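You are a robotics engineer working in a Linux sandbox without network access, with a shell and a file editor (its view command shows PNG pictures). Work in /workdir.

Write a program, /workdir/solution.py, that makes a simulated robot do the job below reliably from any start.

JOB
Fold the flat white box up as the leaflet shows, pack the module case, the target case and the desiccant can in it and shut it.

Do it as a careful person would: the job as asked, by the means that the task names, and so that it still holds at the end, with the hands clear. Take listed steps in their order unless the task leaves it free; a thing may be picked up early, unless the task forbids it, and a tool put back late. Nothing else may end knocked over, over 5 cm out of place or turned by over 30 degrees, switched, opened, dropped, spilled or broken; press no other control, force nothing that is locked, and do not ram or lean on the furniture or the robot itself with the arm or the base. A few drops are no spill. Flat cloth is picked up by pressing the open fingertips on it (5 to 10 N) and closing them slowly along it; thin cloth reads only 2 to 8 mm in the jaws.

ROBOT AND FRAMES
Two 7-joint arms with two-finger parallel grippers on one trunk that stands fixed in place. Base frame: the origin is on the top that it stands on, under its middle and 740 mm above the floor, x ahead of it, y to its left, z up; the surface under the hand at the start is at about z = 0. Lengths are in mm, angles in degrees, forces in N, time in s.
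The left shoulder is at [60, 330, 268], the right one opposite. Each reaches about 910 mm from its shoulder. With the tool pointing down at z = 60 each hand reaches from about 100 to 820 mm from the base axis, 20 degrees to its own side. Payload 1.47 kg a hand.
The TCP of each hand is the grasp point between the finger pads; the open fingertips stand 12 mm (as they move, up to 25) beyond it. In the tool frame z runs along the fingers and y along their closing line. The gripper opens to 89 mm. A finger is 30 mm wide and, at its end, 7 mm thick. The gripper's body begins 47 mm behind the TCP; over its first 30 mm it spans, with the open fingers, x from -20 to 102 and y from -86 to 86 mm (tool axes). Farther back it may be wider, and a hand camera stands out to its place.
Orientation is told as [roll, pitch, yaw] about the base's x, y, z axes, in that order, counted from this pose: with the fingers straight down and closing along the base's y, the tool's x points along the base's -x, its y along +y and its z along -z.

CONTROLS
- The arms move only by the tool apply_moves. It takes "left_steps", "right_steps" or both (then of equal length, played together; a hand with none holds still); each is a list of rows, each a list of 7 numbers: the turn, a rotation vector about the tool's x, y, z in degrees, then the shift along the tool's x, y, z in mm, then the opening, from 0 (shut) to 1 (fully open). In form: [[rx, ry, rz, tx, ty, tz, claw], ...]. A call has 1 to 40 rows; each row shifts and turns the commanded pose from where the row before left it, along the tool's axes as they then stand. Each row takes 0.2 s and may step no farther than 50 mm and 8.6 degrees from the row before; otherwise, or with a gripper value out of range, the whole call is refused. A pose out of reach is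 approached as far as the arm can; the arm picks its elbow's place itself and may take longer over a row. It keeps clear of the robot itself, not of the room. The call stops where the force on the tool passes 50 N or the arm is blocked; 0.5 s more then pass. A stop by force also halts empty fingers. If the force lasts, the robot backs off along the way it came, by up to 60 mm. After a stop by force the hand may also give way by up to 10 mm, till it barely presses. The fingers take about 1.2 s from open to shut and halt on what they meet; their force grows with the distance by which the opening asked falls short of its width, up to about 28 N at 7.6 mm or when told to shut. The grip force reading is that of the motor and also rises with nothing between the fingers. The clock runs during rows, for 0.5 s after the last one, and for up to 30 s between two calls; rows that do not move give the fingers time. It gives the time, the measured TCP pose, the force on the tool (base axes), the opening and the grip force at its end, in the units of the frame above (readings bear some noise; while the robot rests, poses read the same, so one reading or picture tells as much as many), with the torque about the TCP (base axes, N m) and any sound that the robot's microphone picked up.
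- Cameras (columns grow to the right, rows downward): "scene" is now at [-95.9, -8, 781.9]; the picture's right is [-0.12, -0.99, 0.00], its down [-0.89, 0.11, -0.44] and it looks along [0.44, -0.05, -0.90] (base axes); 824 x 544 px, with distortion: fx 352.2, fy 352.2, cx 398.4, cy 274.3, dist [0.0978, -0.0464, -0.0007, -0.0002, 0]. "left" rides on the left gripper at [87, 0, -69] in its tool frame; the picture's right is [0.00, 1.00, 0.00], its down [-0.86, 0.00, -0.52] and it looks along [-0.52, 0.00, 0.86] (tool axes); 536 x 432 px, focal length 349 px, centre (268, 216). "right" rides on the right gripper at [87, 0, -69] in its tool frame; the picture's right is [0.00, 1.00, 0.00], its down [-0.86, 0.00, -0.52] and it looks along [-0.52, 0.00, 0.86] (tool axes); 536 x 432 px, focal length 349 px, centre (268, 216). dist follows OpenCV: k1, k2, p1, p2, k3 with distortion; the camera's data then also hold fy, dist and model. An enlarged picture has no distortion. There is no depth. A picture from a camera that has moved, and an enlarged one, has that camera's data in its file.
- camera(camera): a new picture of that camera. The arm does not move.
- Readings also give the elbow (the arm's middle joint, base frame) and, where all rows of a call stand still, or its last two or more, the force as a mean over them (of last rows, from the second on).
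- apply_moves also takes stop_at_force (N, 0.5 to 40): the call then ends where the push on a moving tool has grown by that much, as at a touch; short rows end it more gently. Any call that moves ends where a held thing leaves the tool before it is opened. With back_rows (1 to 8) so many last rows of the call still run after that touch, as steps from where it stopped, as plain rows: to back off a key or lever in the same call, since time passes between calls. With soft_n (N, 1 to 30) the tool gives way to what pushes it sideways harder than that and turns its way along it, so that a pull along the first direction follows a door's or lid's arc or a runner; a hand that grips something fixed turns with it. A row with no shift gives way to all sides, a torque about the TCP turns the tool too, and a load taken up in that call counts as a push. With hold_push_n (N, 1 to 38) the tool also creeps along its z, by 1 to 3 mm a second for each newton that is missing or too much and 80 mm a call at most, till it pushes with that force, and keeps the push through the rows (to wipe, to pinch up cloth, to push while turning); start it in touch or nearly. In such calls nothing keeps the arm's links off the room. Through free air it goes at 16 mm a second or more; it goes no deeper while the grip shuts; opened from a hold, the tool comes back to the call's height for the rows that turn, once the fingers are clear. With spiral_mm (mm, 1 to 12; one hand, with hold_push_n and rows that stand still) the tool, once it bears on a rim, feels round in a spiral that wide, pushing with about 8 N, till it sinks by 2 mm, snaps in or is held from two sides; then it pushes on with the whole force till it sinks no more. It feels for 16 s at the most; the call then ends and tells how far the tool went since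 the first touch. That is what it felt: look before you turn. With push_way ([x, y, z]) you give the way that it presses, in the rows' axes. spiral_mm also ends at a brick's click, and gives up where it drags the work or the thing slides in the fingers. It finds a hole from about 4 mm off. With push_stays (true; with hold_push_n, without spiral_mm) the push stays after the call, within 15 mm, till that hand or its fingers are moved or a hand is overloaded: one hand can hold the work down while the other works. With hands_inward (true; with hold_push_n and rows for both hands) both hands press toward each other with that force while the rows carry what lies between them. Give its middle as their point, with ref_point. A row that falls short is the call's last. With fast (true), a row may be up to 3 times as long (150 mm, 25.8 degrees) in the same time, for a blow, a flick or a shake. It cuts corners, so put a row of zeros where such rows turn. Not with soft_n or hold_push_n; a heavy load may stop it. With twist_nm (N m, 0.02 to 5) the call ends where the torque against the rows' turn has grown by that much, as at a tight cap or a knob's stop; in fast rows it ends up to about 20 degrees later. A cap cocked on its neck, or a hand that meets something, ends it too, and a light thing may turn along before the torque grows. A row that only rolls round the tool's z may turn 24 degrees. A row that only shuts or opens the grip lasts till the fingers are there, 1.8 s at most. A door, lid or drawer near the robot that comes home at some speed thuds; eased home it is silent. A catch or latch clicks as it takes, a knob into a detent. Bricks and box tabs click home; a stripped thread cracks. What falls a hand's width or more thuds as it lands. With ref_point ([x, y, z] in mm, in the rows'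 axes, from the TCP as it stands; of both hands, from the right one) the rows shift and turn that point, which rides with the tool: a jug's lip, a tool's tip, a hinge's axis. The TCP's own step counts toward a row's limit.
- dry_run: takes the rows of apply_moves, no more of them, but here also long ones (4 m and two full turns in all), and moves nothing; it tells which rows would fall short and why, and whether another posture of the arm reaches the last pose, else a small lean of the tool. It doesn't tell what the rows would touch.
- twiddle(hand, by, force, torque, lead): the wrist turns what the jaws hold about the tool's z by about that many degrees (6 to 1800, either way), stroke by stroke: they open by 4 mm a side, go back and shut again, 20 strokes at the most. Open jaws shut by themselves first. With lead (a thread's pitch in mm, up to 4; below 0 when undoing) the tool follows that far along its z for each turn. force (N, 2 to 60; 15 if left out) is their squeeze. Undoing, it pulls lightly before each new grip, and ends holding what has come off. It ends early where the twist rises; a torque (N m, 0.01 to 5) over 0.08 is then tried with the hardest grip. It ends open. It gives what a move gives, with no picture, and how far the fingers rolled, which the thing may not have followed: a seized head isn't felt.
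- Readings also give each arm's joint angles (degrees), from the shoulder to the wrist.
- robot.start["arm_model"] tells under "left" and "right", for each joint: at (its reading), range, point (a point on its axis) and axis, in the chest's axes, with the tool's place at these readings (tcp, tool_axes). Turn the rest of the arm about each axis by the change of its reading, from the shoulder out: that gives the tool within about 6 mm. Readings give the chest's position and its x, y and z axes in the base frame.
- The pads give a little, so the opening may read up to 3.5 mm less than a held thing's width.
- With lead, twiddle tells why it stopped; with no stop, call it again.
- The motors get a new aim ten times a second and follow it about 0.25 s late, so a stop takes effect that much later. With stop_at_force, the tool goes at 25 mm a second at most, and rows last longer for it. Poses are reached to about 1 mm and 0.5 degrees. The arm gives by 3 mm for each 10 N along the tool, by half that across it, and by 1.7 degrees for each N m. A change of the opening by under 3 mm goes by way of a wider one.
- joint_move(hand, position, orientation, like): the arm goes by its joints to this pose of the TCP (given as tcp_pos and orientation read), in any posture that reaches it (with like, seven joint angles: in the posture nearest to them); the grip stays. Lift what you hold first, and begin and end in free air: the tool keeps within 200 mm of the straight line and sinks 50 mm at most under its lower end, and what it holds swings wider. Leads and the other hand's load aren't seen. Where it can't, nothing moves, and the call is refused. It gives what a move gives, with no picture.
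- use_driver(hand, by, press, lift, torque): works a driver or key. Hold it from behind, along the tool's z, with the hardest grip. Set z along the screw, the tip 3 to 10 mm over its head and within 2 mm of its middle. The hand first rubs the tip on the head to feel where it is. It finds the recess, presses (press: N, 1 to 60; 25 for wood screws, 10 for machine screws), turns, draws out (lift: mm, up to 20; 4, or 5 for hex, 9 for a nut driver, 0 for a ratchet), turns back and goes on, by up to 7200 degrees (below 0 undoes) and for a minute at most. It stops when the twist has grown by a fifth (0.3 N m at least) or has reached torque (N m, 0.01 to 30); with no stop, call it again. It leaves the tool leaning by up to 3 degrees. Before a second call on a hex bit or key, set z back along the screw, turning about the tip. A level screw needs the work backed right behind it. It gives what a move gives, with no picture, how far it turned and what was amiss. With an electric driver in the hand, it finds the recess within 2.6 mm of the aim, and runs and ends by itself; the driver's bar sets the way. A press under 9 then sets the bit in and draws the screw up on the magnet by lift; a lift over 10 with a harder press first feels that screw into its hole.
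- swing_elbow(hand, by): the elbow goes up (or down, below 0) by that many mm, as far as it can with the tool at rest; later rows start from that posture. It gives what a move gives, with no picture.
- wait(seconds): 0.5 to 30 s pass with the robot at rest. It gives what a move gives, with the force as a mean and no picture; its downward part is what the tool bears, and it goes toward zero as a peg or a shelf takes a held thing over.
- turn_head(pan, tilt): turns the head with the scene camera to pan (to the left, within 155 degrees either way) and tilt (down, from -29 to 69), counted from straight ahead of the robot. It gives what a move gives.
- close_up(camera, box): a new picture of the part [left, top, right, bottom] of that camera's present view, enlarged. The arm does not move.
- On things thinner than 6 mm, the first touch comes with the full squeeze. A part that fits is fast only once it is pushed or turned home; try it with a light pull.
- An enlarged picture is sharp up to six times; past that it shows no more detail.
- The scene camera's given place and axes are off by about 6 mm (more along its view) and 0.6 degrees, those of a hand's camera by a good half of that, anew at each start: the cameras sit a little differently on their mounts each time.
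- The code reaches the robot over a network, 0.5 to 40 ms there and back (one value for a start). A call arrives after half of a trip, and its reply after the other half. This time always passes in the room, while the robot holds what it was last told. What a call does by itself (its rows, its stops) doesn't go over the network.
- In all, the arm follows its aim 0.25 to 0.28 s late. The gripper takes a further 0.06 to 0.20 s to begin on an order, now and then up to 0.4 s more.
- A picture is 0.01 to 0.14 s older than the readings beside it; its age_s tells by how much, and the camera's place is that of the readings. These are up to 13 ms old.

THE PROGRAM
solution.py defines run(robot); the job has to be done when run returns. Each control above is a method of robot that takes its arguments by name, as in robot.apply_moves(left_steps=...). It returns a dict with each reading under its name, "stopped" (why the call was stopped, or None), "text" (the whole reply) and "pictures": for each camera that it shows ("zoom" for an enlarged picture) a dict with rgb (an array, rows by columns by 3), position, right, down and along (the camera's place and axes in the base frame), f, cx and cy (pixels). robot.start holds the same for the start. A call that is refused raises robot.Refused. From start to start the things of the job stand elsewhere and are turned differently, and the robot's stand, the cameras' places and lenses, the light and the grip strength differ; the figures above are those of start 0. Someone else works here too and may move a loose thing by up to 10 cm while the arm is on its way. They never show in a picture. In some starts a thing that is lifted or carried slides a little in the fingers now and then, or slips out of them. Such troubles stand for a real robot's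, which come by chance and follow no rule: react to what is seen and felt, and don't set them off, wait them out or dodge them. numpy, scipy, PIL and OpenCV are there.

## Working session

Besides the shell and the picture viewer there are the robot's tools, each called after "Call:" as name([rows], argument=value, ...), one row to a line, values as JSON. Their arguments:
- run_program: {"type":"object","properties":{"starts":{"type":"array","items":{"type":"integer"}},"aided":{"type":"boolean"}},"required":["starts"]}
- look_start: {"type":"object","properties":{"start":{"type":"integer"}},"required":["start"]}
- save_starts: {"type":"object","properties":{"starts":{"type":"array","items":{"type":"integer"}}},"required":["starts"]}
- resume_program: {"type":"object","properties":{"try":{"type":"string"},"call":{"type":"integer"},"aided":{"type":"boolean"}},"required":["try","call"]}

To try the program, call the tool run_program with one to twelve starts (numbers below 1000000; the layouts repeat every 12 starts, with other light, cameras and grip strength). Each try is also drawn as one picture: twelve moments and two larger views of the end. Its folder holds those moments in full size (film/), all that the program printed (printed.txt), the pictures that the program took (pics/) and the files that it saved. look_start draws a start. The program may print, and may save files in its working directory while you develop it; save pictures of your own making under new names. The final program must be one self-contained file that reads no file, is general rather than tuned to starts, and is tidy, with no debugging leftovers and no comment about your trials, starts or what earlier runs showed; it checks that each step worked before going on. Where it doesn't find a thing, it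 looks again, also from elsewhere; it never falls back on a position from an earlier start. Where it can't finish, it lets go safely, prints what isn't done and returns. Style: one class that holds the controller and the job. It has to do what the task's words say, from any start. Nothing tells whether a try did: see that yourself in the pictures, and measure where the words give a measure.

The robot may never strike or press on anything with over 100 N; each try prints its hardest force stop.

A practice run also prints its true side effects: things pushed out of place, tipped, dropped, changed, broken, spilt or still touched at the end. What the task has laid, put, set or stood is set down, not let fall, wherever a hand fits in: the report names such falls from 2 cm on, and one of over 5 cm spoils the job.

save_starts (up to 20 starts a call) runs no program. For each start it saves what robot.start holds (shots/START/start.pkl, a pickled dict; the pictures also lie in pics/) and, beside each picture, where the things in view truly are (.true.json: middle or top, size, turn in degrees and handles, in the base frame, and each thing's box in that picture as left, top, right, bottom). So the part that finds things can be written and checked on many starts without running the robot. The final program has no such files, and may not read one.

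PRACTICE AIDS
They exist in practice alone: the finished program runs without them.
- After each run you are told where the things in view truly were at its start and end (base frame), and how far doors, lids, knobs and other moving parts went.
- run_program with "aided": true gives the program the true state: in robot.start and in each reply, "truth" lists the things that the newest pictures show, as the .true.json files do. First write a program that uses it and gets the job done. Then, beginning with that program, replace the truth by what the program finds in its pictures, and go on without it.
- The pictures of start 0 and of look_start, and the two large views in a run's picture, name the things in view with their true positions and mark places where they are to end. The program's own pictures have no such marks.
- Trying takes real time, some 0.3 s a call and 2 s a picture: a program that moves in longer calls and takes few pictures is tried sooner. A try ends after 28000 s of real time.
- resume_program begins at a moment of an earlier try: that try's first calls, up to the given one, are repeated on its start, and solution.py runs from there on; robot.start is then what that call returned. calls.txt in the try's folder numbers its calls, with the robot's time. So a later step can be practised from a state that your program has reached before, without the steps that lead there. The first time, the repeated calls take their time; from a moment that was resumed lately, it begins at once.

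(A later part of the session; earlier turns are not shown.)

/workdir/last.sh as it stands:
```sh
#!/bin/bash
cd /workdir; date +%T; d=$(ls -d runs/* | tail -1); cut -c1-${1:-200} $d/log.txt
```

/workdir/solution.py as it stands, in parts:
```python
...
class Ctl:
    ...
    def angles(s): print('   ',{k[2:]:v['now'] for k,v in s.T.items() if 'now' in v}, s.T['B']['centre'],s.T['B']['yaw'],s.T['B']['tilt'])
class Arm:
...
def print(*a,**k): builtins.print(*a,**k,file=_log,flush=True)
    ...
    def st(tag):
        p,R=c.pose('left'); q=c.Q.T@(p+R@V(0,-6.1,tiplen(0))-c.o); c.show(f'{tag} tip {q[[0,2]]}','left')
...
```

```bash
cd /workdir
cat > job.py <<'EOF'
import cv2
import numpy as np
from scipy.optimize import least_squares
from scipy.spatial.transform import Rotation

HANDS = ("left", "right")
DOWN = np.diag([-1.0, 1.0, -1.0])
UP = np.array([0.0, 0.0, 1.0])
OPEN = 89.0

# The fingers (mm)
PLATE = 6.1
BAR = 12.7
BAR_START = 8.0
HALF_FINGER = 15.5

# The blank (mm)
CARD = 3.2
SIDE = 86.6
END = 81.6
WALL = 39.1
EAR = 78.3


class Failure(Exception):
    """A step did not work and could not be put right."""


def vec(*values):
    return np.array(values, float)


def turn(axis, degrees):
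    return Rotation.from_euler(axis, degrees, degrees=True).as_matrix()


def unit(degrees):
    return vec(np.cos(np.radians(degrees)), np.sin(np.radians(degrees)))


def heading(v):
    return np.degrees(np.arctan2(v[1], v[0]))


def tip_length(width):
    """How far the fingertips stand beyond the TCP at this opening."""
    return np.sqrt(55.0 ** 2 - (width / 2 - 9.0) ** 2) - 29.8


def tool(yaw, lean_a=0.0, lean_b=0.0):
    """Axes of a tool that points down, its wrist leaning toward +a and +b by these angles."""
    return turn("y", lean_a) @ turn("x", -lean_b) @ turn("z", yaw) @ DOWN


class BoxPacker:
    def __init__(self, robot):
        self.robot = robot
        self.state = robot.start
        self.aim = {h: self.pose(h) + (min(OPEN, self.state[h + "_width"]),) for h in HANDS}
        self.origin, self.axes = np.zeros(3), np.eye(3)
        self.front, self.back = "right", "left"

    # ---------------------------------------------------------------- motion

    def call(self, name, **args):
        reply = getattr(self.robot, name)(**args)
        if "left_tcp_pos" in reply:
            self.state = reply
        return reply

    def pose(self, hand):
        return vec(*self.state[hand + "_tcp_pos"]), turn("xyz", self.state[hand + "_orientation"]) @ DOWN

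    def force(self, hand):
        return vec(*self.state[hand + "_force"])

    def move_both(self, paths, step=25.0, angle=8.0, **options):
        """Leads each hand through its waypoints (place, axes, opening), in step with the other."""
        tracks = {h: [self.aim[h]] for h in paths}
        for goals in zip(*paths.values()):
            starts = [tracks[h][-1] for h in paths]
            turns = [Rotation.from_matrix(s[1].T @ g[1]).as_rotvec() for s, g in zip(starts, goals)]
            count = max(max(np.linalg.norm(g[0] - s[0]) / step, np.degrees(np.linalg.norm(t)) / angle)
                        for s, g, t in zip(starts, goals, turns))
            count = max(1, int(np.ceil(count - 1e-6)))
            for hand, s, g, t in zip(paths, starts, goals, turns):
                tracks[hand] += [(s[0] + k * (g[0] - s[0]), s[1] @ Rotation.from_rotvec(k * t).as_matrix(),
                                  s[2] + k * (g[2] - s[2])) for k in np.arange(1, count + 1) / count]
        for first in range(0, len(next(iter(tracks.values()))) - 1, 40):
            parts = {h: track[first:first + 41] for h, track in tracks.items()}
            rows = {h + "_steps": [self.row(a, b) for a, b in zip(part, part[1:])] for h, part in parts.items()}
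            reply = self.call("apply_moves", **rows, **options)
            short = False
            for hand, part in parts.items():
                lag = np.linalg.norm(self.pose(hand)[0] - part[-1][0])
                off = lag > 4 + np.linalg.norm(self.force(hand)) and "hold_push_n" not in options
                short |= off
                moved = off or reply["stopped"] or "hold_push_n" in options
                self.aim[hand] = self.pose(hand) + (part[-1][2],) if moved else part[-1]
            if reply["stopped"] or short:
                return reply["stopped"] or "the arm fell short"
        return None

    @staticmethod
    def row(start, goal):
        spin = Rotation.from_matrix(start[1].T @ goal[1]).as_rotvec(degrees=True)
        return [float(x) for x in (*spin, *(start[1].T @ (goal[0] - start[0])), np.clip(goal[2] / OPEN, 0, 1))]

    def move(self, hand, *waypoints, **options):
        return self.move_both({hand: waypoints}, **options)

    def grip(self, hand, width):
        return self.move(hand, self.aim[hand][:2] + (width,))

    def shifted(self, hand, shift):
        place, axes, width = self.aim[hand]
        return place + shift, axes, width

    def shoulder(self, hand):
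        return vec(60, 330 if hand == "left" else -330, 268)

    def split(self, hand, waypoint):
        """A waypoint's lean (a rotation vector) and its yaw, counted so that the wrist's stop isn't crossed."""
        place, axes, _ = waypoint
        lean = Rotation.align_vectors([axes[:, 2]], [-UP])[0]
        yaw = heading(-lean.inv().apply(axes[:, 0]))
        bearing = heading(place - 200 * axes[:, 2] - self.shoulder(hand))
        return lean.as_rotvec(), bearing + (yaw - bearing) % 360

    def route(self, hand, goal, height):
        """Waypoints that lead up to this height of the TCP, across, and down to the goal."""
        start = self.aim[hand]
        (lean0, yaw0), (lean1, yaw1) = self.split(hand, start), self.split(hand, goal)
        above0, above1 = (vec(p[0], p[1], max(p[2], height)) for p in (start[0], goal[0]))
        count = int(max(np.hypot(yaw1 - yaw0, np.degrees(np.linalg.norm(lean1 - lean0))) / 7.5,
                        np.linalg.norm(above1 - above0) / 25)) + 1
        across = [(above0 + k * (above1 - above0),
                   Rotation.from_rotvec(lean0 + k * (lean1 - lean0)).as_matrix() @ tool(yaw0 + k * (yaw1 - yaw0)),
                   start[2] + k * (goal[2] - start[2])) for k in np.linspace(0, 1, count + 1)]
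        return across + [goal]

    def travel(self, hand, goal, height=95.0):
        for _ in range(3):
            stopped = self.move(hand, *self.route(hand, goal, height))
            if not stopped:
                return
            if "left the tool" not in stopped:
                break
        raise Failure(f"the {hand} hand did not get to its place: {stopped}")

    def park(self, hand, height=150.0):
        side = 1 if hand == "left" else -1
        self.travel(hand, (vec(300, 230 * side, max(200, height)), tool(180 + 60 * side), self.aim[hand][2]), height)

    # ---------------------------------------------------------------- the box's frame

    def set_frame(self, x, y, yaw):
        """a runs across the box, away from the robot; b runs from its front to its lid."""
        self.origin, self.axes = vec(x, y, 0), turn("z", yaw)
        self.front, self.back = "right", "left"
        if self.axes[0, 0] < 0:
            self.axes[:, 0] *= -1
            self.front, self.back = "left", "right"

    def at(self, a, b, z, axes, width=0.0, point=(0.0, 0.0)):
        """The waypoint that puts this point of the fingertips' plane at (a, b, z) of the box."""
        place = vec(a, b, z) - axes @ vec(*point, tip_length(width))
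        mirror = np.diag([1.0, np.sign(np.linalg.det(self.axes)), 1.0])
        return self.origin + self.axes @ place, self.axes @ axes @ mirror, width

    def where(self, hand, point=(0.0, 0.0)):
        """Where that point of the fingertips' plane is now, in the box's frame."""
        place, axes = self.pose(hand)
        offset = vec(point[0], point[1] * np.sign(np.linalg.det(self.axes)), tip_length(self.state[hand + "_width"]))
        return self.axes.T @ (place + axes @ offset - self.origin)

    # ---------------------------------------------------------------- folding

    def pin(self, hand, a, b, axes, push=28.0):
        """Holds the box's floor down with shut fingers."""
        self.travel(hand, self.at(a, b, CARD + 12, axes))
        self.move(hand, self.at(a, b, CARD + 3, axes), step=5)
        press = dict(hold_push_n=push, push_stays=True, push_way=[float(x) for x in -self.aim[hand][1][2]])
        self.move(hand, *[self.aim[hand]] * 3, **press)
        self.move(hand, *[self.shifted(hand, 0.55 * self.force(hand) * (1, 1, 0))] * 4, **press)
        if self.force(hand)[2] < 0.6 * push:
            raise Failure("the box could not be held down")

    def lift_edge(self, hand, spot, reach, squeeze, top):
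        """Presses on the cut edge of a flat panel and takes it up by friction till the crease keeps a bend.

        spot(out, z) gives the waypoint with the fingertip that far out from the crease."""
        self.travel(hand, spot(reach + 7, 12))
        self.move(hand, spot(reach + 6, 3), step=5)
        self.move(hand, spot(reach + 6, -4), step=1, stop_at_force=2)
        path = [spot(reach + 4, -0.3)]
        for angle in np.linspace(0, top, 4):
            out, up = unit(angle)
            lift = min(230, 16 * angle) / reach
            path.append(spot(reach * out - 0.55 * (squeeze * out + lift * up),
                             reach * up - 0.3 * (squeeze * up - lift * out) - 0.5))
        self.move(hand, *path, step=3)
        self.note("lifted", hand)
        self.move(hand, spot(reach + 14, 0.7 * reach * up), spot(reach + 14, 1.5), step=6)

    @staticmethod
    def on_panel(angle, reach, margin=6.0):
        """Where the fingertip has to be (out from the crease, up from it) for its back to bend a panel so far."""
        along, normal = unit(angle), unit(angle - 90)
        step = vec(BAR - PLATE, -BAR_START)
        if angle < 90:
            place = reach * along + step - (0, margin)
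        else:
            place = (reach - margin) * along + step + normal * max(0.0, -normal @ step)
        return place + normal * (CARD / 2 - vec(3.0, 1.5))

    def raise_side(self, side, hand, holder, dwell):
        own = {self.front: 90, self.back: 270}
        toward = -1 if hand == self.front else 1
        self.pin(holder, -64 * side, -12 * toward, tool(own[holder] + 20 * toward, -5 * side))

        def spot(out, z):
            return self.at(side * (SIDE + out + PLATE), 10 * toward, z, tool(own[hand]))

        self.lift_edge(hand, spot, WALL, 22, 45)
        self.note("rest", hand)
        arc = [self.on_panel(angle, WALL) for angle in np.linspace(20, 136, 9)]
        arc = [spot(out, max(1.0, z + CARD / 2)) for out, z in arc]
        self.move(hand, *arc, step=4)
        for t in dwell:
            self.move(hand, *arc[-5:] if self.aim[hand][0][2] != arc[-1][0][2] and t < 0 else arc[-1:], step=5)
            self.note("bent", hand)
            for _ in range(int(np.ceil(abs(t) / 30))):
                self.call("wait", seconds=min(30, abs(t)))
            self.move(hand, *arc[:2:-1], step=6)
            self.note(f"after {t}", hand)

    def carry(self, hand, x, y):
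        """Takes the blank by its standing far side and sets it down square, with its middle at (x, y)."""
        axes = tool(90 if hand == self.front else 270)
        self.travel(hand, self.at(SIDE + 2, 40, 14, axes, 40))
        self.grip(hand, 0)
        self.note("gripped", hand)
        self.move(hand, self.at(SIDE, 40, 40, turn("x", 5) @ axes), step=6)
        self.note("up", hand)
        self.set_frame(x, y, 0 if self.front == "right" else 180)
        self.move(hand, self.at(SIDE, 40, 40, turn("x", 5) @ axes), self.at(SIDE, 40, 14, axes), step=8, angle=3)
        self.note("down", hand)
        self.grip(hand, 30)
        self.move(hand, self.shifted(hand, 50 * UP))

    def fold_ear(self, side, end, dwell):
        hand = self.front if end < 0 else self.back
        axes = tool(180 + 45 * end * (1 if side > 0 else 1))
        path = []
        for angle in np.linspace(-25, 138, 10):
            along = vec(-side, end) * unit(90 - angle)
            normal = vec(side, end) * unit(angle)
            reach = HALF_FINGER * abs(normal @ axes[:2, 0]) + PLATE * abs(normal @ axes[:2, 1])
            reach = max(reach, 8 * abs(normal @ axes[:2, 0]) + BAR * abs(normal @ axes[:2, 1]))
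            place = vec(side * (SIDE + 2), end * EAR) + 32 * along + (reach + CARD / 2 - 1) * normal
            path.append(self.at(*place, 9, axes))
        self.travel(hand, path[0])
        self.move(hand, *path, step=6)
        self.note("ear", hand)
        if dwell:
            self.call("wait", seconds=dwell)
        self.move(hand, *path[:3:-1], step=10)
        self.note("ear rest", hand)
EOF
cat > dev.py <<'EOF'
import builtins
np.set_printoptions(precision=1,suppress=True,linewidth=170)
_log=open('log.txt','w')
def log(*a,**k): builtins.print(*a,**k,file=_log,flush=True)
AB={'left side':'LS','right side':'RS','left front ear':'LF','right front ear':'RF','left back ear':'LB','right back ear':'RB','front wall':'FW','wall top':'WT','inner wall':'IW','back wall':'BW','lid':'LID','left lid wing':'LW','right lid wing':'RW','lid flap':'FL'}
class Dev(BoxPacker):
    def __init__(s,robot,n=0):
        s.n=n; s.truth=robot.start.get('truth') or []
        super().__init__(robot)
        for h in HANDS:
            if s.state[h+'_finger_force']>10: s.aim[h]=s.aim[h][:2]+(0.0,)
    def call(s,name,**k):
        r=super().call(name,**k); s.n+=1; s.truth=r.get('truth') or s.truth
        x=[l for l in r['text'].split('\n') if l.strip() and not l.startswith(('left_','right_','time_s','chest','head pan','left joints allow','right joints allow'))]
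        if x and name not in('camera','close_up') and 'as was asked' not in x[0]: log(f'  <{s.n}>',' | '.join(x)[:230])
        return r
    def move_both(s,paths,**k):
        r=super().move_both(paths,**k)
        if r and 'short' in r: log(f'  <{s.n}> SHORT',[(h,s.pose(h)[0]-paths[h][-1][0],s.state[h+'_joint angles']) for h in paths])
        return r
    def parts(s): return {t['name'][15:]:t for t in s.truth if t['name'].startswith('flat')}
    def note(s,tag,*hands):
        T=s.parts()
        log(f"[{s.n} {s.state['time_s']:.0f}s] {tag}",*[f"{h[0]} at{s.where(h)} F{s.axes.T@s.force(h)} w{s.state[h+'_width']} J3={s.state[h+'_joint angles'][2]:.0f}" for h in hands],'|',' '.join(f"{a}={T[k]['now']:.0f}" for k,a in AB.items() if k in T and abs(T[k]['now'])>1.5),*(([int(x) for x in T['']['centre']],T['']['yaw'],T['']['tilt']) if '' in T else ()))
    def snap(s,tag='',b=30,size=230):
        if not hasattr(s,'scene'): s.scene=s.robot.start['pictures'].get('scene') or s.call('camera',camera='scene')['pictures']['scene']
        c=s.scene; d=s.origin+s.axes@vec(0,b,30)-c['position']; z=d@c['along']
        x,y=c['cx']+c['f']*(d@c['right'])/z,c['cy']+c['f']*(d@c['down'])/z; r=c['f']*size/z
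        s.call('close_up',camera='scene',box=[int(max(0,x-r)),int(max(0,y-r*.66)),int(min(824,x+r)),int(min(544,y+r*.66))]); s.note('snap '+tag)
    def true_frame(s):
        T=s.parts(); A=[(0,0)];B=[T['']['centre'][:2]]
        for k,p in {'left side':(-86.6,0),'right side':(86.6,0),'front wall':(0,-81.7),'back wall':(0,81.6)}.items():
            if k in T: A.append(p);B.append(T[k]['pivot'][:2])
        A=np.array(A,float);B=np.array(B,float);a=A-A.mean(0);b=B-B.mean(0); y0=np.radians(T['']['yaw']); W=5000
        yaw=np.degrees(np.arctan2((a[:,0]*b[:,1]-a[:,1]*b[:,0]).sum()+W*np.sin(y0),(a*b).sum()+W*np.cos(y0)))
        o=B.mean(0)-turn('z',yaw)[:2,:2]@A.mean(0); s.set_frame(*o,yaw); log('frame',o,round(yaw,1))
def run(robot):
    try: stage(robot)
    except Failure as e: log('FAIL',e)
EOF
cat > mk2.sh <<'EOF'
#!/bin/bash
cd /workdir; cat job.py dev.py st.py > solution.py; python3 -m py_compile solution.py; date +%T
EOF
chmod +x mk2.sh
cat > st.py <<'EOF'
def stage(robot):
    c=Dev(robot); c.true_frame()
    c.park('left',300); c.park('right',250); c.snap()
    c.raise_side(1,'right','left',[20,-20,-30,-60])
    c.park('left')
    c.carry('right',260,10)
    c.park('right'); c.snap(); c.true_frame()
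    c.raise_side(-1,'left','right',[30])
    c.park('left'); c.park('right'); c.snap(); c.true_frame()
    c.pin('left',0,45,tool(260))
    c.fold_ear(1,-1,0); c.fold_ear(-1,-1,10)
    c.park('left'); c.park('right'); c.snap(); c.true_frame()
    c.pin('right',0,-30,tool(100))
    c.fold_ear(1,1,5); c.fold_ear(-1,1,5)
    c.park('left'); c.park('right'); c.snap(); c.true_frame()
EOF
./mk2.sh
```

```text
13:26:31
```

Call:
run_program(starts=[5], aided=true)

```text
start 5: the program ran to its end; ended at 195 s after 27 calls; force stops 0; side effects: none; picture: runs/013_start5/film.png
truly, at the start (base frame, mm): flat white box middle [151.0, 62.0, 2.0], turned 4.0 degrees; module case middle [413.0, -608.0, 10.0], turned -53.0 degrees; flat white box inside top [151.0, 63.0, 3.0], turned 4.0 degrees; target case middle [367.0, -454.0, 11.0], turned -54.0 degrees; desiccant can middle [248.0, -412.0, 16.0], turned 45.0 degrees; leaflet middle [507.0, 48.0, 133.0], turned -96.0 degrees; flat white box right front ear middle [264.0, -33.0, 2.0], turned to 0.0 degrees (shut 90.0, open 0.0); flat white box right side middle [257.0, 69.0, 2.0], turned to 0.0 degrees (shut 90.0, open 0.0); flat white box inner wall middle [162.0, -85.0, 2.0], turned to 0.0 degrees (shut 90.0, open 0.0); flat white box wall top middle [160.0, -62.0, 2.0], turned to 0.0 degrees (shut 90.0, open 0.0); flat white box front wall middle [158.0, -39.0, 2.0], turned to -0.0 degrees (shut 90.0, open 0.0); hex key middle [499.0, -352.0, 1.0], turned -78.0 degrees; flat white box right back ear middle [249.0, 170.0, 2.0], turned to 0.0 degrees (shut 90.0, open 0.0); test socket middle [182.0, -979.0, 6.0], turned -84.0 degrees; test socket middle [100.0, -979.0, 6.0], turned -95.0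 degrees; hex key middle [259.0, -412.0, 2.0], turned -104.0 degrees
truly, at the end (base frame, mm): flat white box middle [150.0, 61.0, 2.0], turned 4.0 degrees; module case middle [413.0, -608.0, 10.0], turned -53.0 degrees; flat white box inside top [150.0, 63.0, 3.0], turned 4.0 degrees; target case middle [367.0, -454.0, 11.0], turned -54.0 degrees; flat white box right side middle [240.0, 67.0, 21.0], turned to 80.2 degrees (shut 90.0, open 0.0); flat white box right front ear middle [248.0, -35.0, 21.0], turned to -1.0 degrees (shut 90.0, open 0.0); flat white box right back ear middle [233.0, 167.0, 21.0], turned to -1.0 degrees (shut 90.0, open 0.0); flat white box front wall middle [157.0, -40.0, 2.0], turned to 0.0 degrees (shut 90.0, open 0.0); flat white box back wall middle [143.0, 162.0, 2.0], turned to 0.1 degrees (shut 90.0, open 0.0); flat white box wall top middle [159.0, -63.0, 2.0], turned to -0.0 degrees (shut 90.0, open 0.0); flat white box left side middle [44.0, 53.0, 2.0], turned to 0.2 degrees (shut 90.0, open 0.0); flat white box left back ear middle [38.0, 154.0, 2.0], turned to 0.6 degrees (shut 90.0, open 0.0); flat white box inner wall middle [161.0, -85.0, 2.0], turned to -0.0 degrees (shut 90.0, open 0.0); flat white box lid middle [137.0, 258.0, 2.0], turned to -0.1 degrees (shut 90.0, open 0.0); flat white box right lid wing middle [233.0, 267.0, 2.0], turned to -0.0 degrees (shut 90.0, open 0.0); flat white box left lid wing middle [40.0, 253.0, 2.0], turned to 0.0 degrees (shut 90.0, open 0.0)
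truly, parts that move: flat white box right front ear turns from 90 (shut) to 0 (open) degrees: 0 at the start, -1.1 to 0 on the way, -1 at the end; flat white box right side turns from 90 (shut) to 0 (open) degrees: 0 at the start, 0 to 134.7 on the way, 80.2 at the end; flat white box inner wall turns from 90 (shut) to 0 (open) degrees: 0 at the start, 0 to 0 on the way, -0 at the end; flat white box wall top turns from 90 (shut) to 0 (open) degrees: 0 at the start, 0 to 0 on the way, -0 at the end; flat white box front wall turns from 90 (shut) to 0 (open) degrees: -0 at the start, -0 to -0 on the way, 0 at the end; flat white box right back ear turns from 90 (shut) to 0 (open) degrees: 0 at the start, -1.1 to 0.1 on the way, -1 at the end; flat white box right lid wing turns from 90 (shut) to 0 (open) degrees: 0 at the start, 0 to 0 on the way, -0 at the end; flat white box lid turns from 90 (shut) to 0 (open) degrees: 0 at the start, -0.1 to 0 on the way, -0.1 at the end
```

```bash
cd /workdir; ./last.sh
```

```text
13:31:48
frame [150.9  61.7] 4.2
[3 13s] snap  |  [151, 62, 2] 4.0 0
[11 32s] lifted r at[117.9 -11.3  27.3] F[12.6 -1.3  5.4] w0.0 J3=106 | RS=45 [150, 61, 1] 4.0 0
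[12 34s] rest r at[145.2  -8.9   0.7] F[-0.7 -1.1 -0.3] w0.0 J3=113 | RS=19 [150, 61, 2] 4.0 0
[14 41s] bent r at[76.5 -9.8 19.3] F[1.7 1.  3.9] w0.0 J3=106 | RS=133 [150, 61, 1] 4.0 0
[16 64s] after 20 r at[115.7  -9.5  22.6] F[-0.8 -0.3  0. ] w0.0 J3=108 | RS=80 [150, 61, 2] 4.0 0
[17 67s] bent r at[ 76.  -10.1  18.6] F[ 2.6 -0.3  2.9] w0.0 J3=106 | RS=134 [150, 61, 1] 4.0 0
[19 90s] after -20 r at[114.8 -10.4  22.7] F[-0.4  0.6 -0.1] w0.0 J3=107 | RS=80 [150, 61, 2] 4.0 0
[20 93s] bent r at[76.2 -9.8 18.1] F[2.6 0.4 4.1] w0.0 J3=106 | RS=135 [150, 61, 1] 4.0 0
[22 126s] after -30 r at[115.6  -9.6  22.8] F[-0.2  0.5  0.2] w0.0 J3=107 | RS=80 [150, 61, 2] 4.0 0
[23 128s] bent r at[ 76.8 -10.3  18.7] F[ 3.  -1.1  2.2] w0.0 J3=106 | RS=134 [150, 61, 1] 4.0 0
[26 192s] after -60 r at[114.2 -10.8  21.8] F[-0.   0.8  0.4] w0.0 J3=108 | RS=80 [150, 61, 2] 4.0 0
  <27> the left forearm leant on something, up to 44 N | hardest press of base, trunk or arm so far: 37 N | stops so far: 1 | stopped in row 9 (left hand): the arm was blocked (forearm on something ou
FAIL the left hand did not get to its place: stopped in row 9 (left hand): the arm was blocked (forearm on something outside); the commanded pose is now the measured one
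```

```bash
cd /workdir; ls; cat job.py
```

```text
__pycache__
dev.py
e1.py
e2.py
e3.py
job.py
kin.py
last.sh
lib.py
mk.sh
mk2.sh
mont.py
pics
rect.py
runs
shots
solution.py
st.py
start0
import cv2
import numpy as np
from scipy.optimize import least_squares
from scipy.spatial.transform import Rotation

HANDS = ("left", "right")
DOWN = np.diag([-1.0, 1.0, -1.0])
UP = np.array([0.0, 0.0, 1.0])
OPEN = 89.0

# The fingers (mm)
PLATE = 6.1
BAR = 12.7
BAR_START = 8.0
HALF_FINGER = 15.5

# The blank (mm)
CARD = 3.2
SIDE = 86.6
END = 81.6
WALL = 39.1
EAR = 78.3


class Failure(Exception):
    """A step did not work and could not be put right."""


def vec(*values):
    return np.array(values, float)


def turn(axis, degrees):
    return Rotation.from_euler(axis, degrees, degrees=True).as_matrix()


def unit(degrees):
    return vec(np.cos(np.radians(degrees)), np.sin(np.radians(degrees)))


def heading(v):
    return np.degrees(np.arctan2(v[1], v[0]))


def tip_length(width):
    """How far the fingertips stand beyond the TCP at this opening."""
    return np.sqrt(55.0 ** 2 - (width / 2 - 9.0) ** 2) - 29.8


def tool(yaw, lean_a=0.0, lean_b=0.0):
    """Axes of a tool that points down, its wrist leaning toward +a and +b by these angles."""
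    return turn("y", lean_a) @ turn("x", -lean_b) @ turn("z", yaw) @ DOWN


class BoxPacker:
    def __init__(self, robot):
        self.robot = robot
        self.state = robot.start
        self.aim = {h: self.pose(h) + (min(OPEN, self.state[h + "_width"]),) for h in HANDS}
        self.origin, self.axes = np.zeros(3), np.eye(3)
        self.front, self.back = "right", "left"

    # ---------------------------------------------------------------- motion

    def call(self, name, **args):
        reply = getattr(self.robot, name)(**args)
        if "left_tcp_pos" in reply:
            self.state = reply
        return reply

    def pose(self, hand):
        return vec(*self.state[hand + "_tcp_pos"]), turn("xyz", self.state[hand + "_orientation"]) @ DOWN

    def force(self, hand):
        return vec(*self.state[hand + "_force"])

    def move_both(self, paths, step=25.0, angle=8.0, **options):
        """Leads each hand through its waypoints (place, axes, opening), in step with the other."""
        tracks = {h: [self.aim[h]] for h in paths}
        for goals in zip(*paths.values()):
            starts = [tracks[h][-1] for h in paths]
            turns = [Rotation.from_matrix(s[1].T @ g[1]).as_rotvec() for s, g in zip(starts, goals)]
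            count = max(max(np.linalg.norm(g[0] - s[0]) / step, np.degrees(np.linalg.norm(t)) / angle)
                        for s, g, t in zip(starts, goals, turns))
            count = max(1, int(np.ceil(count - 1e-6)))
            for hand, s, g, t in zip(paths, starts, goals, turns):
                tracks[hand] += [(s[0] + k * (g[0] - s[0]), s[1] @ Rotation.from_rotvec(k * t).as_matrix(),
                                  s[2] + k * (g[2] - s[2])) for k in np.arange(1, count + 1) / count]
        for first in range(0, len(next(iter(tracks.values()))) - 1, 40):
            parts = {h: track[first:first + 41] for h, track in tracks.items()}
            rows = {h + "_steps": [self.row(a, b) for a, b in zip(part, part[1:])] for h, part in parts.items()}
            reply = self.call("apply_moves", **rows, **options)
            short = False
            for hand, part in parts.items():
                lag = np.linalg.norm(self.pose(hand)[0] - part[-1][0])
                off = lag > 4 + np.linalg.norm(self.force(hand)) and "hold_push_n" not in options
                short |= off
                moved = off or reply["stopped"] or "hold_push_n" in options
                self.aim[hand] = self.pose(hand) + (part[-1][2],) if moved else part[-1]
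            if reply["stopped"] or short:
                return reply["stopped"] or "the arm fell short"
        return None

    @staticmethod
    def row(start, goal):
        spin = Rotation.from_matrix(start[1].T @ goal[1]).as_rotvec(degrees=True)
        return [float(x) for x in (*spin, *(start[1].T @ (goal[0] - start[0])), np.clip(goal[2] / OPEN, 0, 1))]

    def move(self, hand, *waypoints, **options):
        return self.move_both({hand: waypoints}, **options)

    def grip(self, hand, width):
        return self.move(hand, self.aim[hand][:2] + (width,))

    def shifted(self, hand, shift):
        place, axes, width = self.aim[hand]
        return place + shift, axes, width

    def shoulder(self, hand):
        return vec(60, 330 if hand == "left" else -330, 268)

    def split(self, hand, waypoint):
        """A waypoint's lean (a rotation vector) and its yaw, counted so that the wrist's stop isn't crossed."""
        place, axes, _ = waypoint
        lean = Rotation.align_vectors([axes[:, 2]], [-UP])[0]
        yaw = heading(-lean.inv().apply(axes[:, 0]))
        bearing = heading(place - 200 * axes[:, 2] - self.shoulder(hand))
        return lean.as_rotvec(), bearing + (yaw - bearing) % 360

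    def route(self, hand, goal, height):
        """Waypoints that lead up to this height of the TCP, across, and down to the goal."""
        start = self.aim[hand]
        (lean0, yaw0), (lean1, yaw1) = self.split(hand, start), self.split(hand, goal)
        above0, above1 = (vec(p[0], p[1], max(p[2], height)) for p in (start[0], goal[0]))
        count = int(max(np.hypot(yaw1 - yaw0, np.degrees(np.linalg.norm(lean1 - lean0))) / 7.5,
                        np.linalg.norm(above1 - above0) / 25)) + 1
        across = [(above0 + k * (above1 - above0),
                   Rotation.from_rotvec(lean0 + k * (lean1 - lean0)).as_matrix() @ tool(yaw0 + k * (yaw1 - yaw0)),
                   start[2] + k * (goal[2] - start[2])) for k in np.linspace(0, 1, count + 1)]
        return across + [goal]

    def travel(self, hand, goal, height=95.0):
        for _ in range(3):
            stopped = self.move(hand, *self.route(hand, goal, height))
            if not stopped:
                return
            if "left the tool" not in stopped:
                break
        raise Failure(f"the {hand} hand did not get to its place: {stopped}")

    def park(self, hand, height=150.0):
        side = 1 if hand == "left" else -1
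        self.travel(hand, (vec(300, 230 * side, max(200, height)), tool(180 + 60 * side), self.aim[hand][2]), height)

    # ---------------------------------------------------------------- the box's frame

    def set_frame(self, x, y, yaw):
        """a runs across the box, away from the robot; b runs from its front to its lid."""
        self.origin, self.axes = vec(x, y, 0), turn("z", yaw)
        self.front, self.back = "right", "left"
        if self.axes[0, 0] < 0:
            self.axes[:, 0] *= -1
            self.front, self.back = "left", "right"

    def at(self, a, b, z, axes, width=0.0, point=(0.0, 0.0)):
        """The waypoint that puts this point of the fingertips' plane at (a, b, z) of the box."""
        place = vec(a, b, z) - axes @ vec(*point, tip_length(width))
        mirror = np.diag([1.0, np.sign(np.linalg.det(self.axes)), 1.0])
        return self.origin + self.axes @ place, self.axes @ axes @ mirror, width

    def where(self, hand, point=(0.0, 0.0)):
        """Where that point of the fingertips' plane is now, in the box's frame."""
        place, axes = self.pose(hand)
        offset = vec(point[0], point[1] * np.sign(np.linalg.det(self.axes)), tip_length(self.state[hand + "_width"]))
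        return self.axes.T @ (place + axes @ offset - self.origin)

    # ---------------------------------------------------------------- folding

    def pin(self, hand, a, b, axes, push=28.0):
        """Holds the box's floor down with shut fingers."""
        self.travel(hand, self.at(a, b, CARD + 12, axes))
        self.move(hand, self.at(a, b, CARD + 3, axes), step=5)
        press = dict(hold_push_n=push, push_stays=True, push_way=[float(x) for x in -self.aim[hand][1][2]])
        self.move(hand, *[self.aim[hand]] * 3, **press)
        self.move(hand, *[self.shifted(hand, 0.55 * self.force(hand) * (1, 1, 0))] * 4, **press)
        if self.force(hand)[2] < 0.6 * push:
            raise Failure("the box could not be held down")

    def lift_edge(self, hand, spot, reach, squeeze, top):
        """Presses on the cut edge of a flat panel and takes it up by friction till the crease keeps a bend.

        spot(out, z) gives the waypoint with the fingertip that far out from the crease."""
        self.travel(hand, spot(reach + 7, 12))
        self.move(hand, spot(reach + 6, 3), step=5)
        self.move(hand, spot(reach + 6, -4), step=1, stop_at_force=2)
        path = [spot(reach + 4, -0.3)]
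        for angle in np.linspace(0, top, 4):
            out, up = unit(angle)
            lift = min(230, 16 * angle) / reach
            path.append(spot(reach * out - 0.55 * (squeeze * out + lift * up),
                             reach * up - 0.3 * (squeeze * up - lift * out) - 0.5))
        self.move(hand, *path, step=3)
        self.note("lifted", hand)
        self.move(hand, spot(reach + 14, 0.7 * reach * up), spot(reach + 14, 1.5), step=6)

    @staticmethod
    def on_panel(angle, reach, margin=6.0):
        """Where the fingertip has to be (out from the crease, up from it) for its back to bend a panel so far."""
        along, normal = unit(angle), unit(angle - 90)
        step = vec(BAR - PLATE, -BAR_START)
        if angle < 90:
            place = reach * along + step - (0, margin)
        else:
            place = (reach - margin) * along + step + normal * max(0.0, -normal @ step)
        return place + normal * (CARD / 2 - vec(3.0, 1.5))

    def raise_side(self, side, hand, holder, dwell):
        own = {self.front: 90, self.back: 270}
        toward = -1 if hand == self.front else 1
        self.pin(holder, -64 * side, -12 * toward, tool(own[holder] + 20 * toward, -5 * side))

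        def spot(out, z):
            return self.at(side * (SIDE + out + PLATE), 10 * toward, z, tool(own[hand]))

        self.lift_edge(hand, spot, WALL, 22, 45)
        self.note("rest", hand)
        arc = [self.on_panel(angle, WALL) for angle in np.linspace(20, 136, 9)]
        arc = [spot(out, max(1.0, z + CARD / 2)) for out, z in arc]
        self.move(hand, *arc, step=4)
        for t in dwell:
            self.move(hand, *arc[-5:] if self.aim[hand][0][2] != arc[-1][0][2] and t < 0 else arc[-1:], step=5)
            self.note("bent", hand)
            for _ in range(int(np.ceil(abs(t) / 30))):
                self.call("wait", seconds=min(30, abs(t)))
            self.move(hand, *arc[:2:-1], step=6)
            self.note(f"after {t}", hand)

    def carry(self, hand, x, y):
        """Takes the blank by its standing far side and sets it down square, with its middle at (x, y)."""
        axes = tool(90 if hand == self.front else 270)
        self.travel(hand, self.at(SIDE + 2, 40, 14, axes, 40))
        self.grip(hand, 0)
        self.note("gripped", hand)
        self.move(hand, self.at(SIDE, 40, 40, turn("x", 5) @ axes), step=6)
        self.note("up", hand)
        self.set_frame(x, y, 0 if self.front == "right" else 180)
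        self.move(hand, self.at(SIDE, 40, 40, turn("x", 5) @ axes), self.at(SIDE, 40, 14, axes), step=8, angle=3)
        self.note("down", hand)
        self.grip(hand, 30)
        self.move(hand, self.shifted(hand, 50 * UP))

    def fold_ear(self, side, end, dwell):
        hand = self.front if end < 0 else self.back
        axes = tool(180 + 45 * end * (1 if side > 0 else 1))
        path = []
        for angle in np.linspace(-25, 138, 10):
            along = vec(-side, end) * unit(90 - angle)
            normal = vec(side, end) * unit(angle)
            reach = HALF_FINGER * abs(normal @ axes[:2, 0]) + PLATE * abs(normal @ axes[:2, 1])
            reach = max(reach, 8 * abs(normal @ axes[:2, 0]) + BAR * abs(normal @ axes[:2, 1]))
            place = vec(side * (SIDE + 2), end * EAR) + 32 * along + (reach + CARD / 2 - 1) * normal
            path.append(self.at(*place, 9, axes))
        self.travel(hand, path[0])
        self.move(hand, *path, step=6)
        self.note("ear", hand)
        if dwell:
            self.call("wait", seconds=dwell)
        self.move(hand, *path[:3:-1], step=10)
        self.note("ear rest", hand)
```

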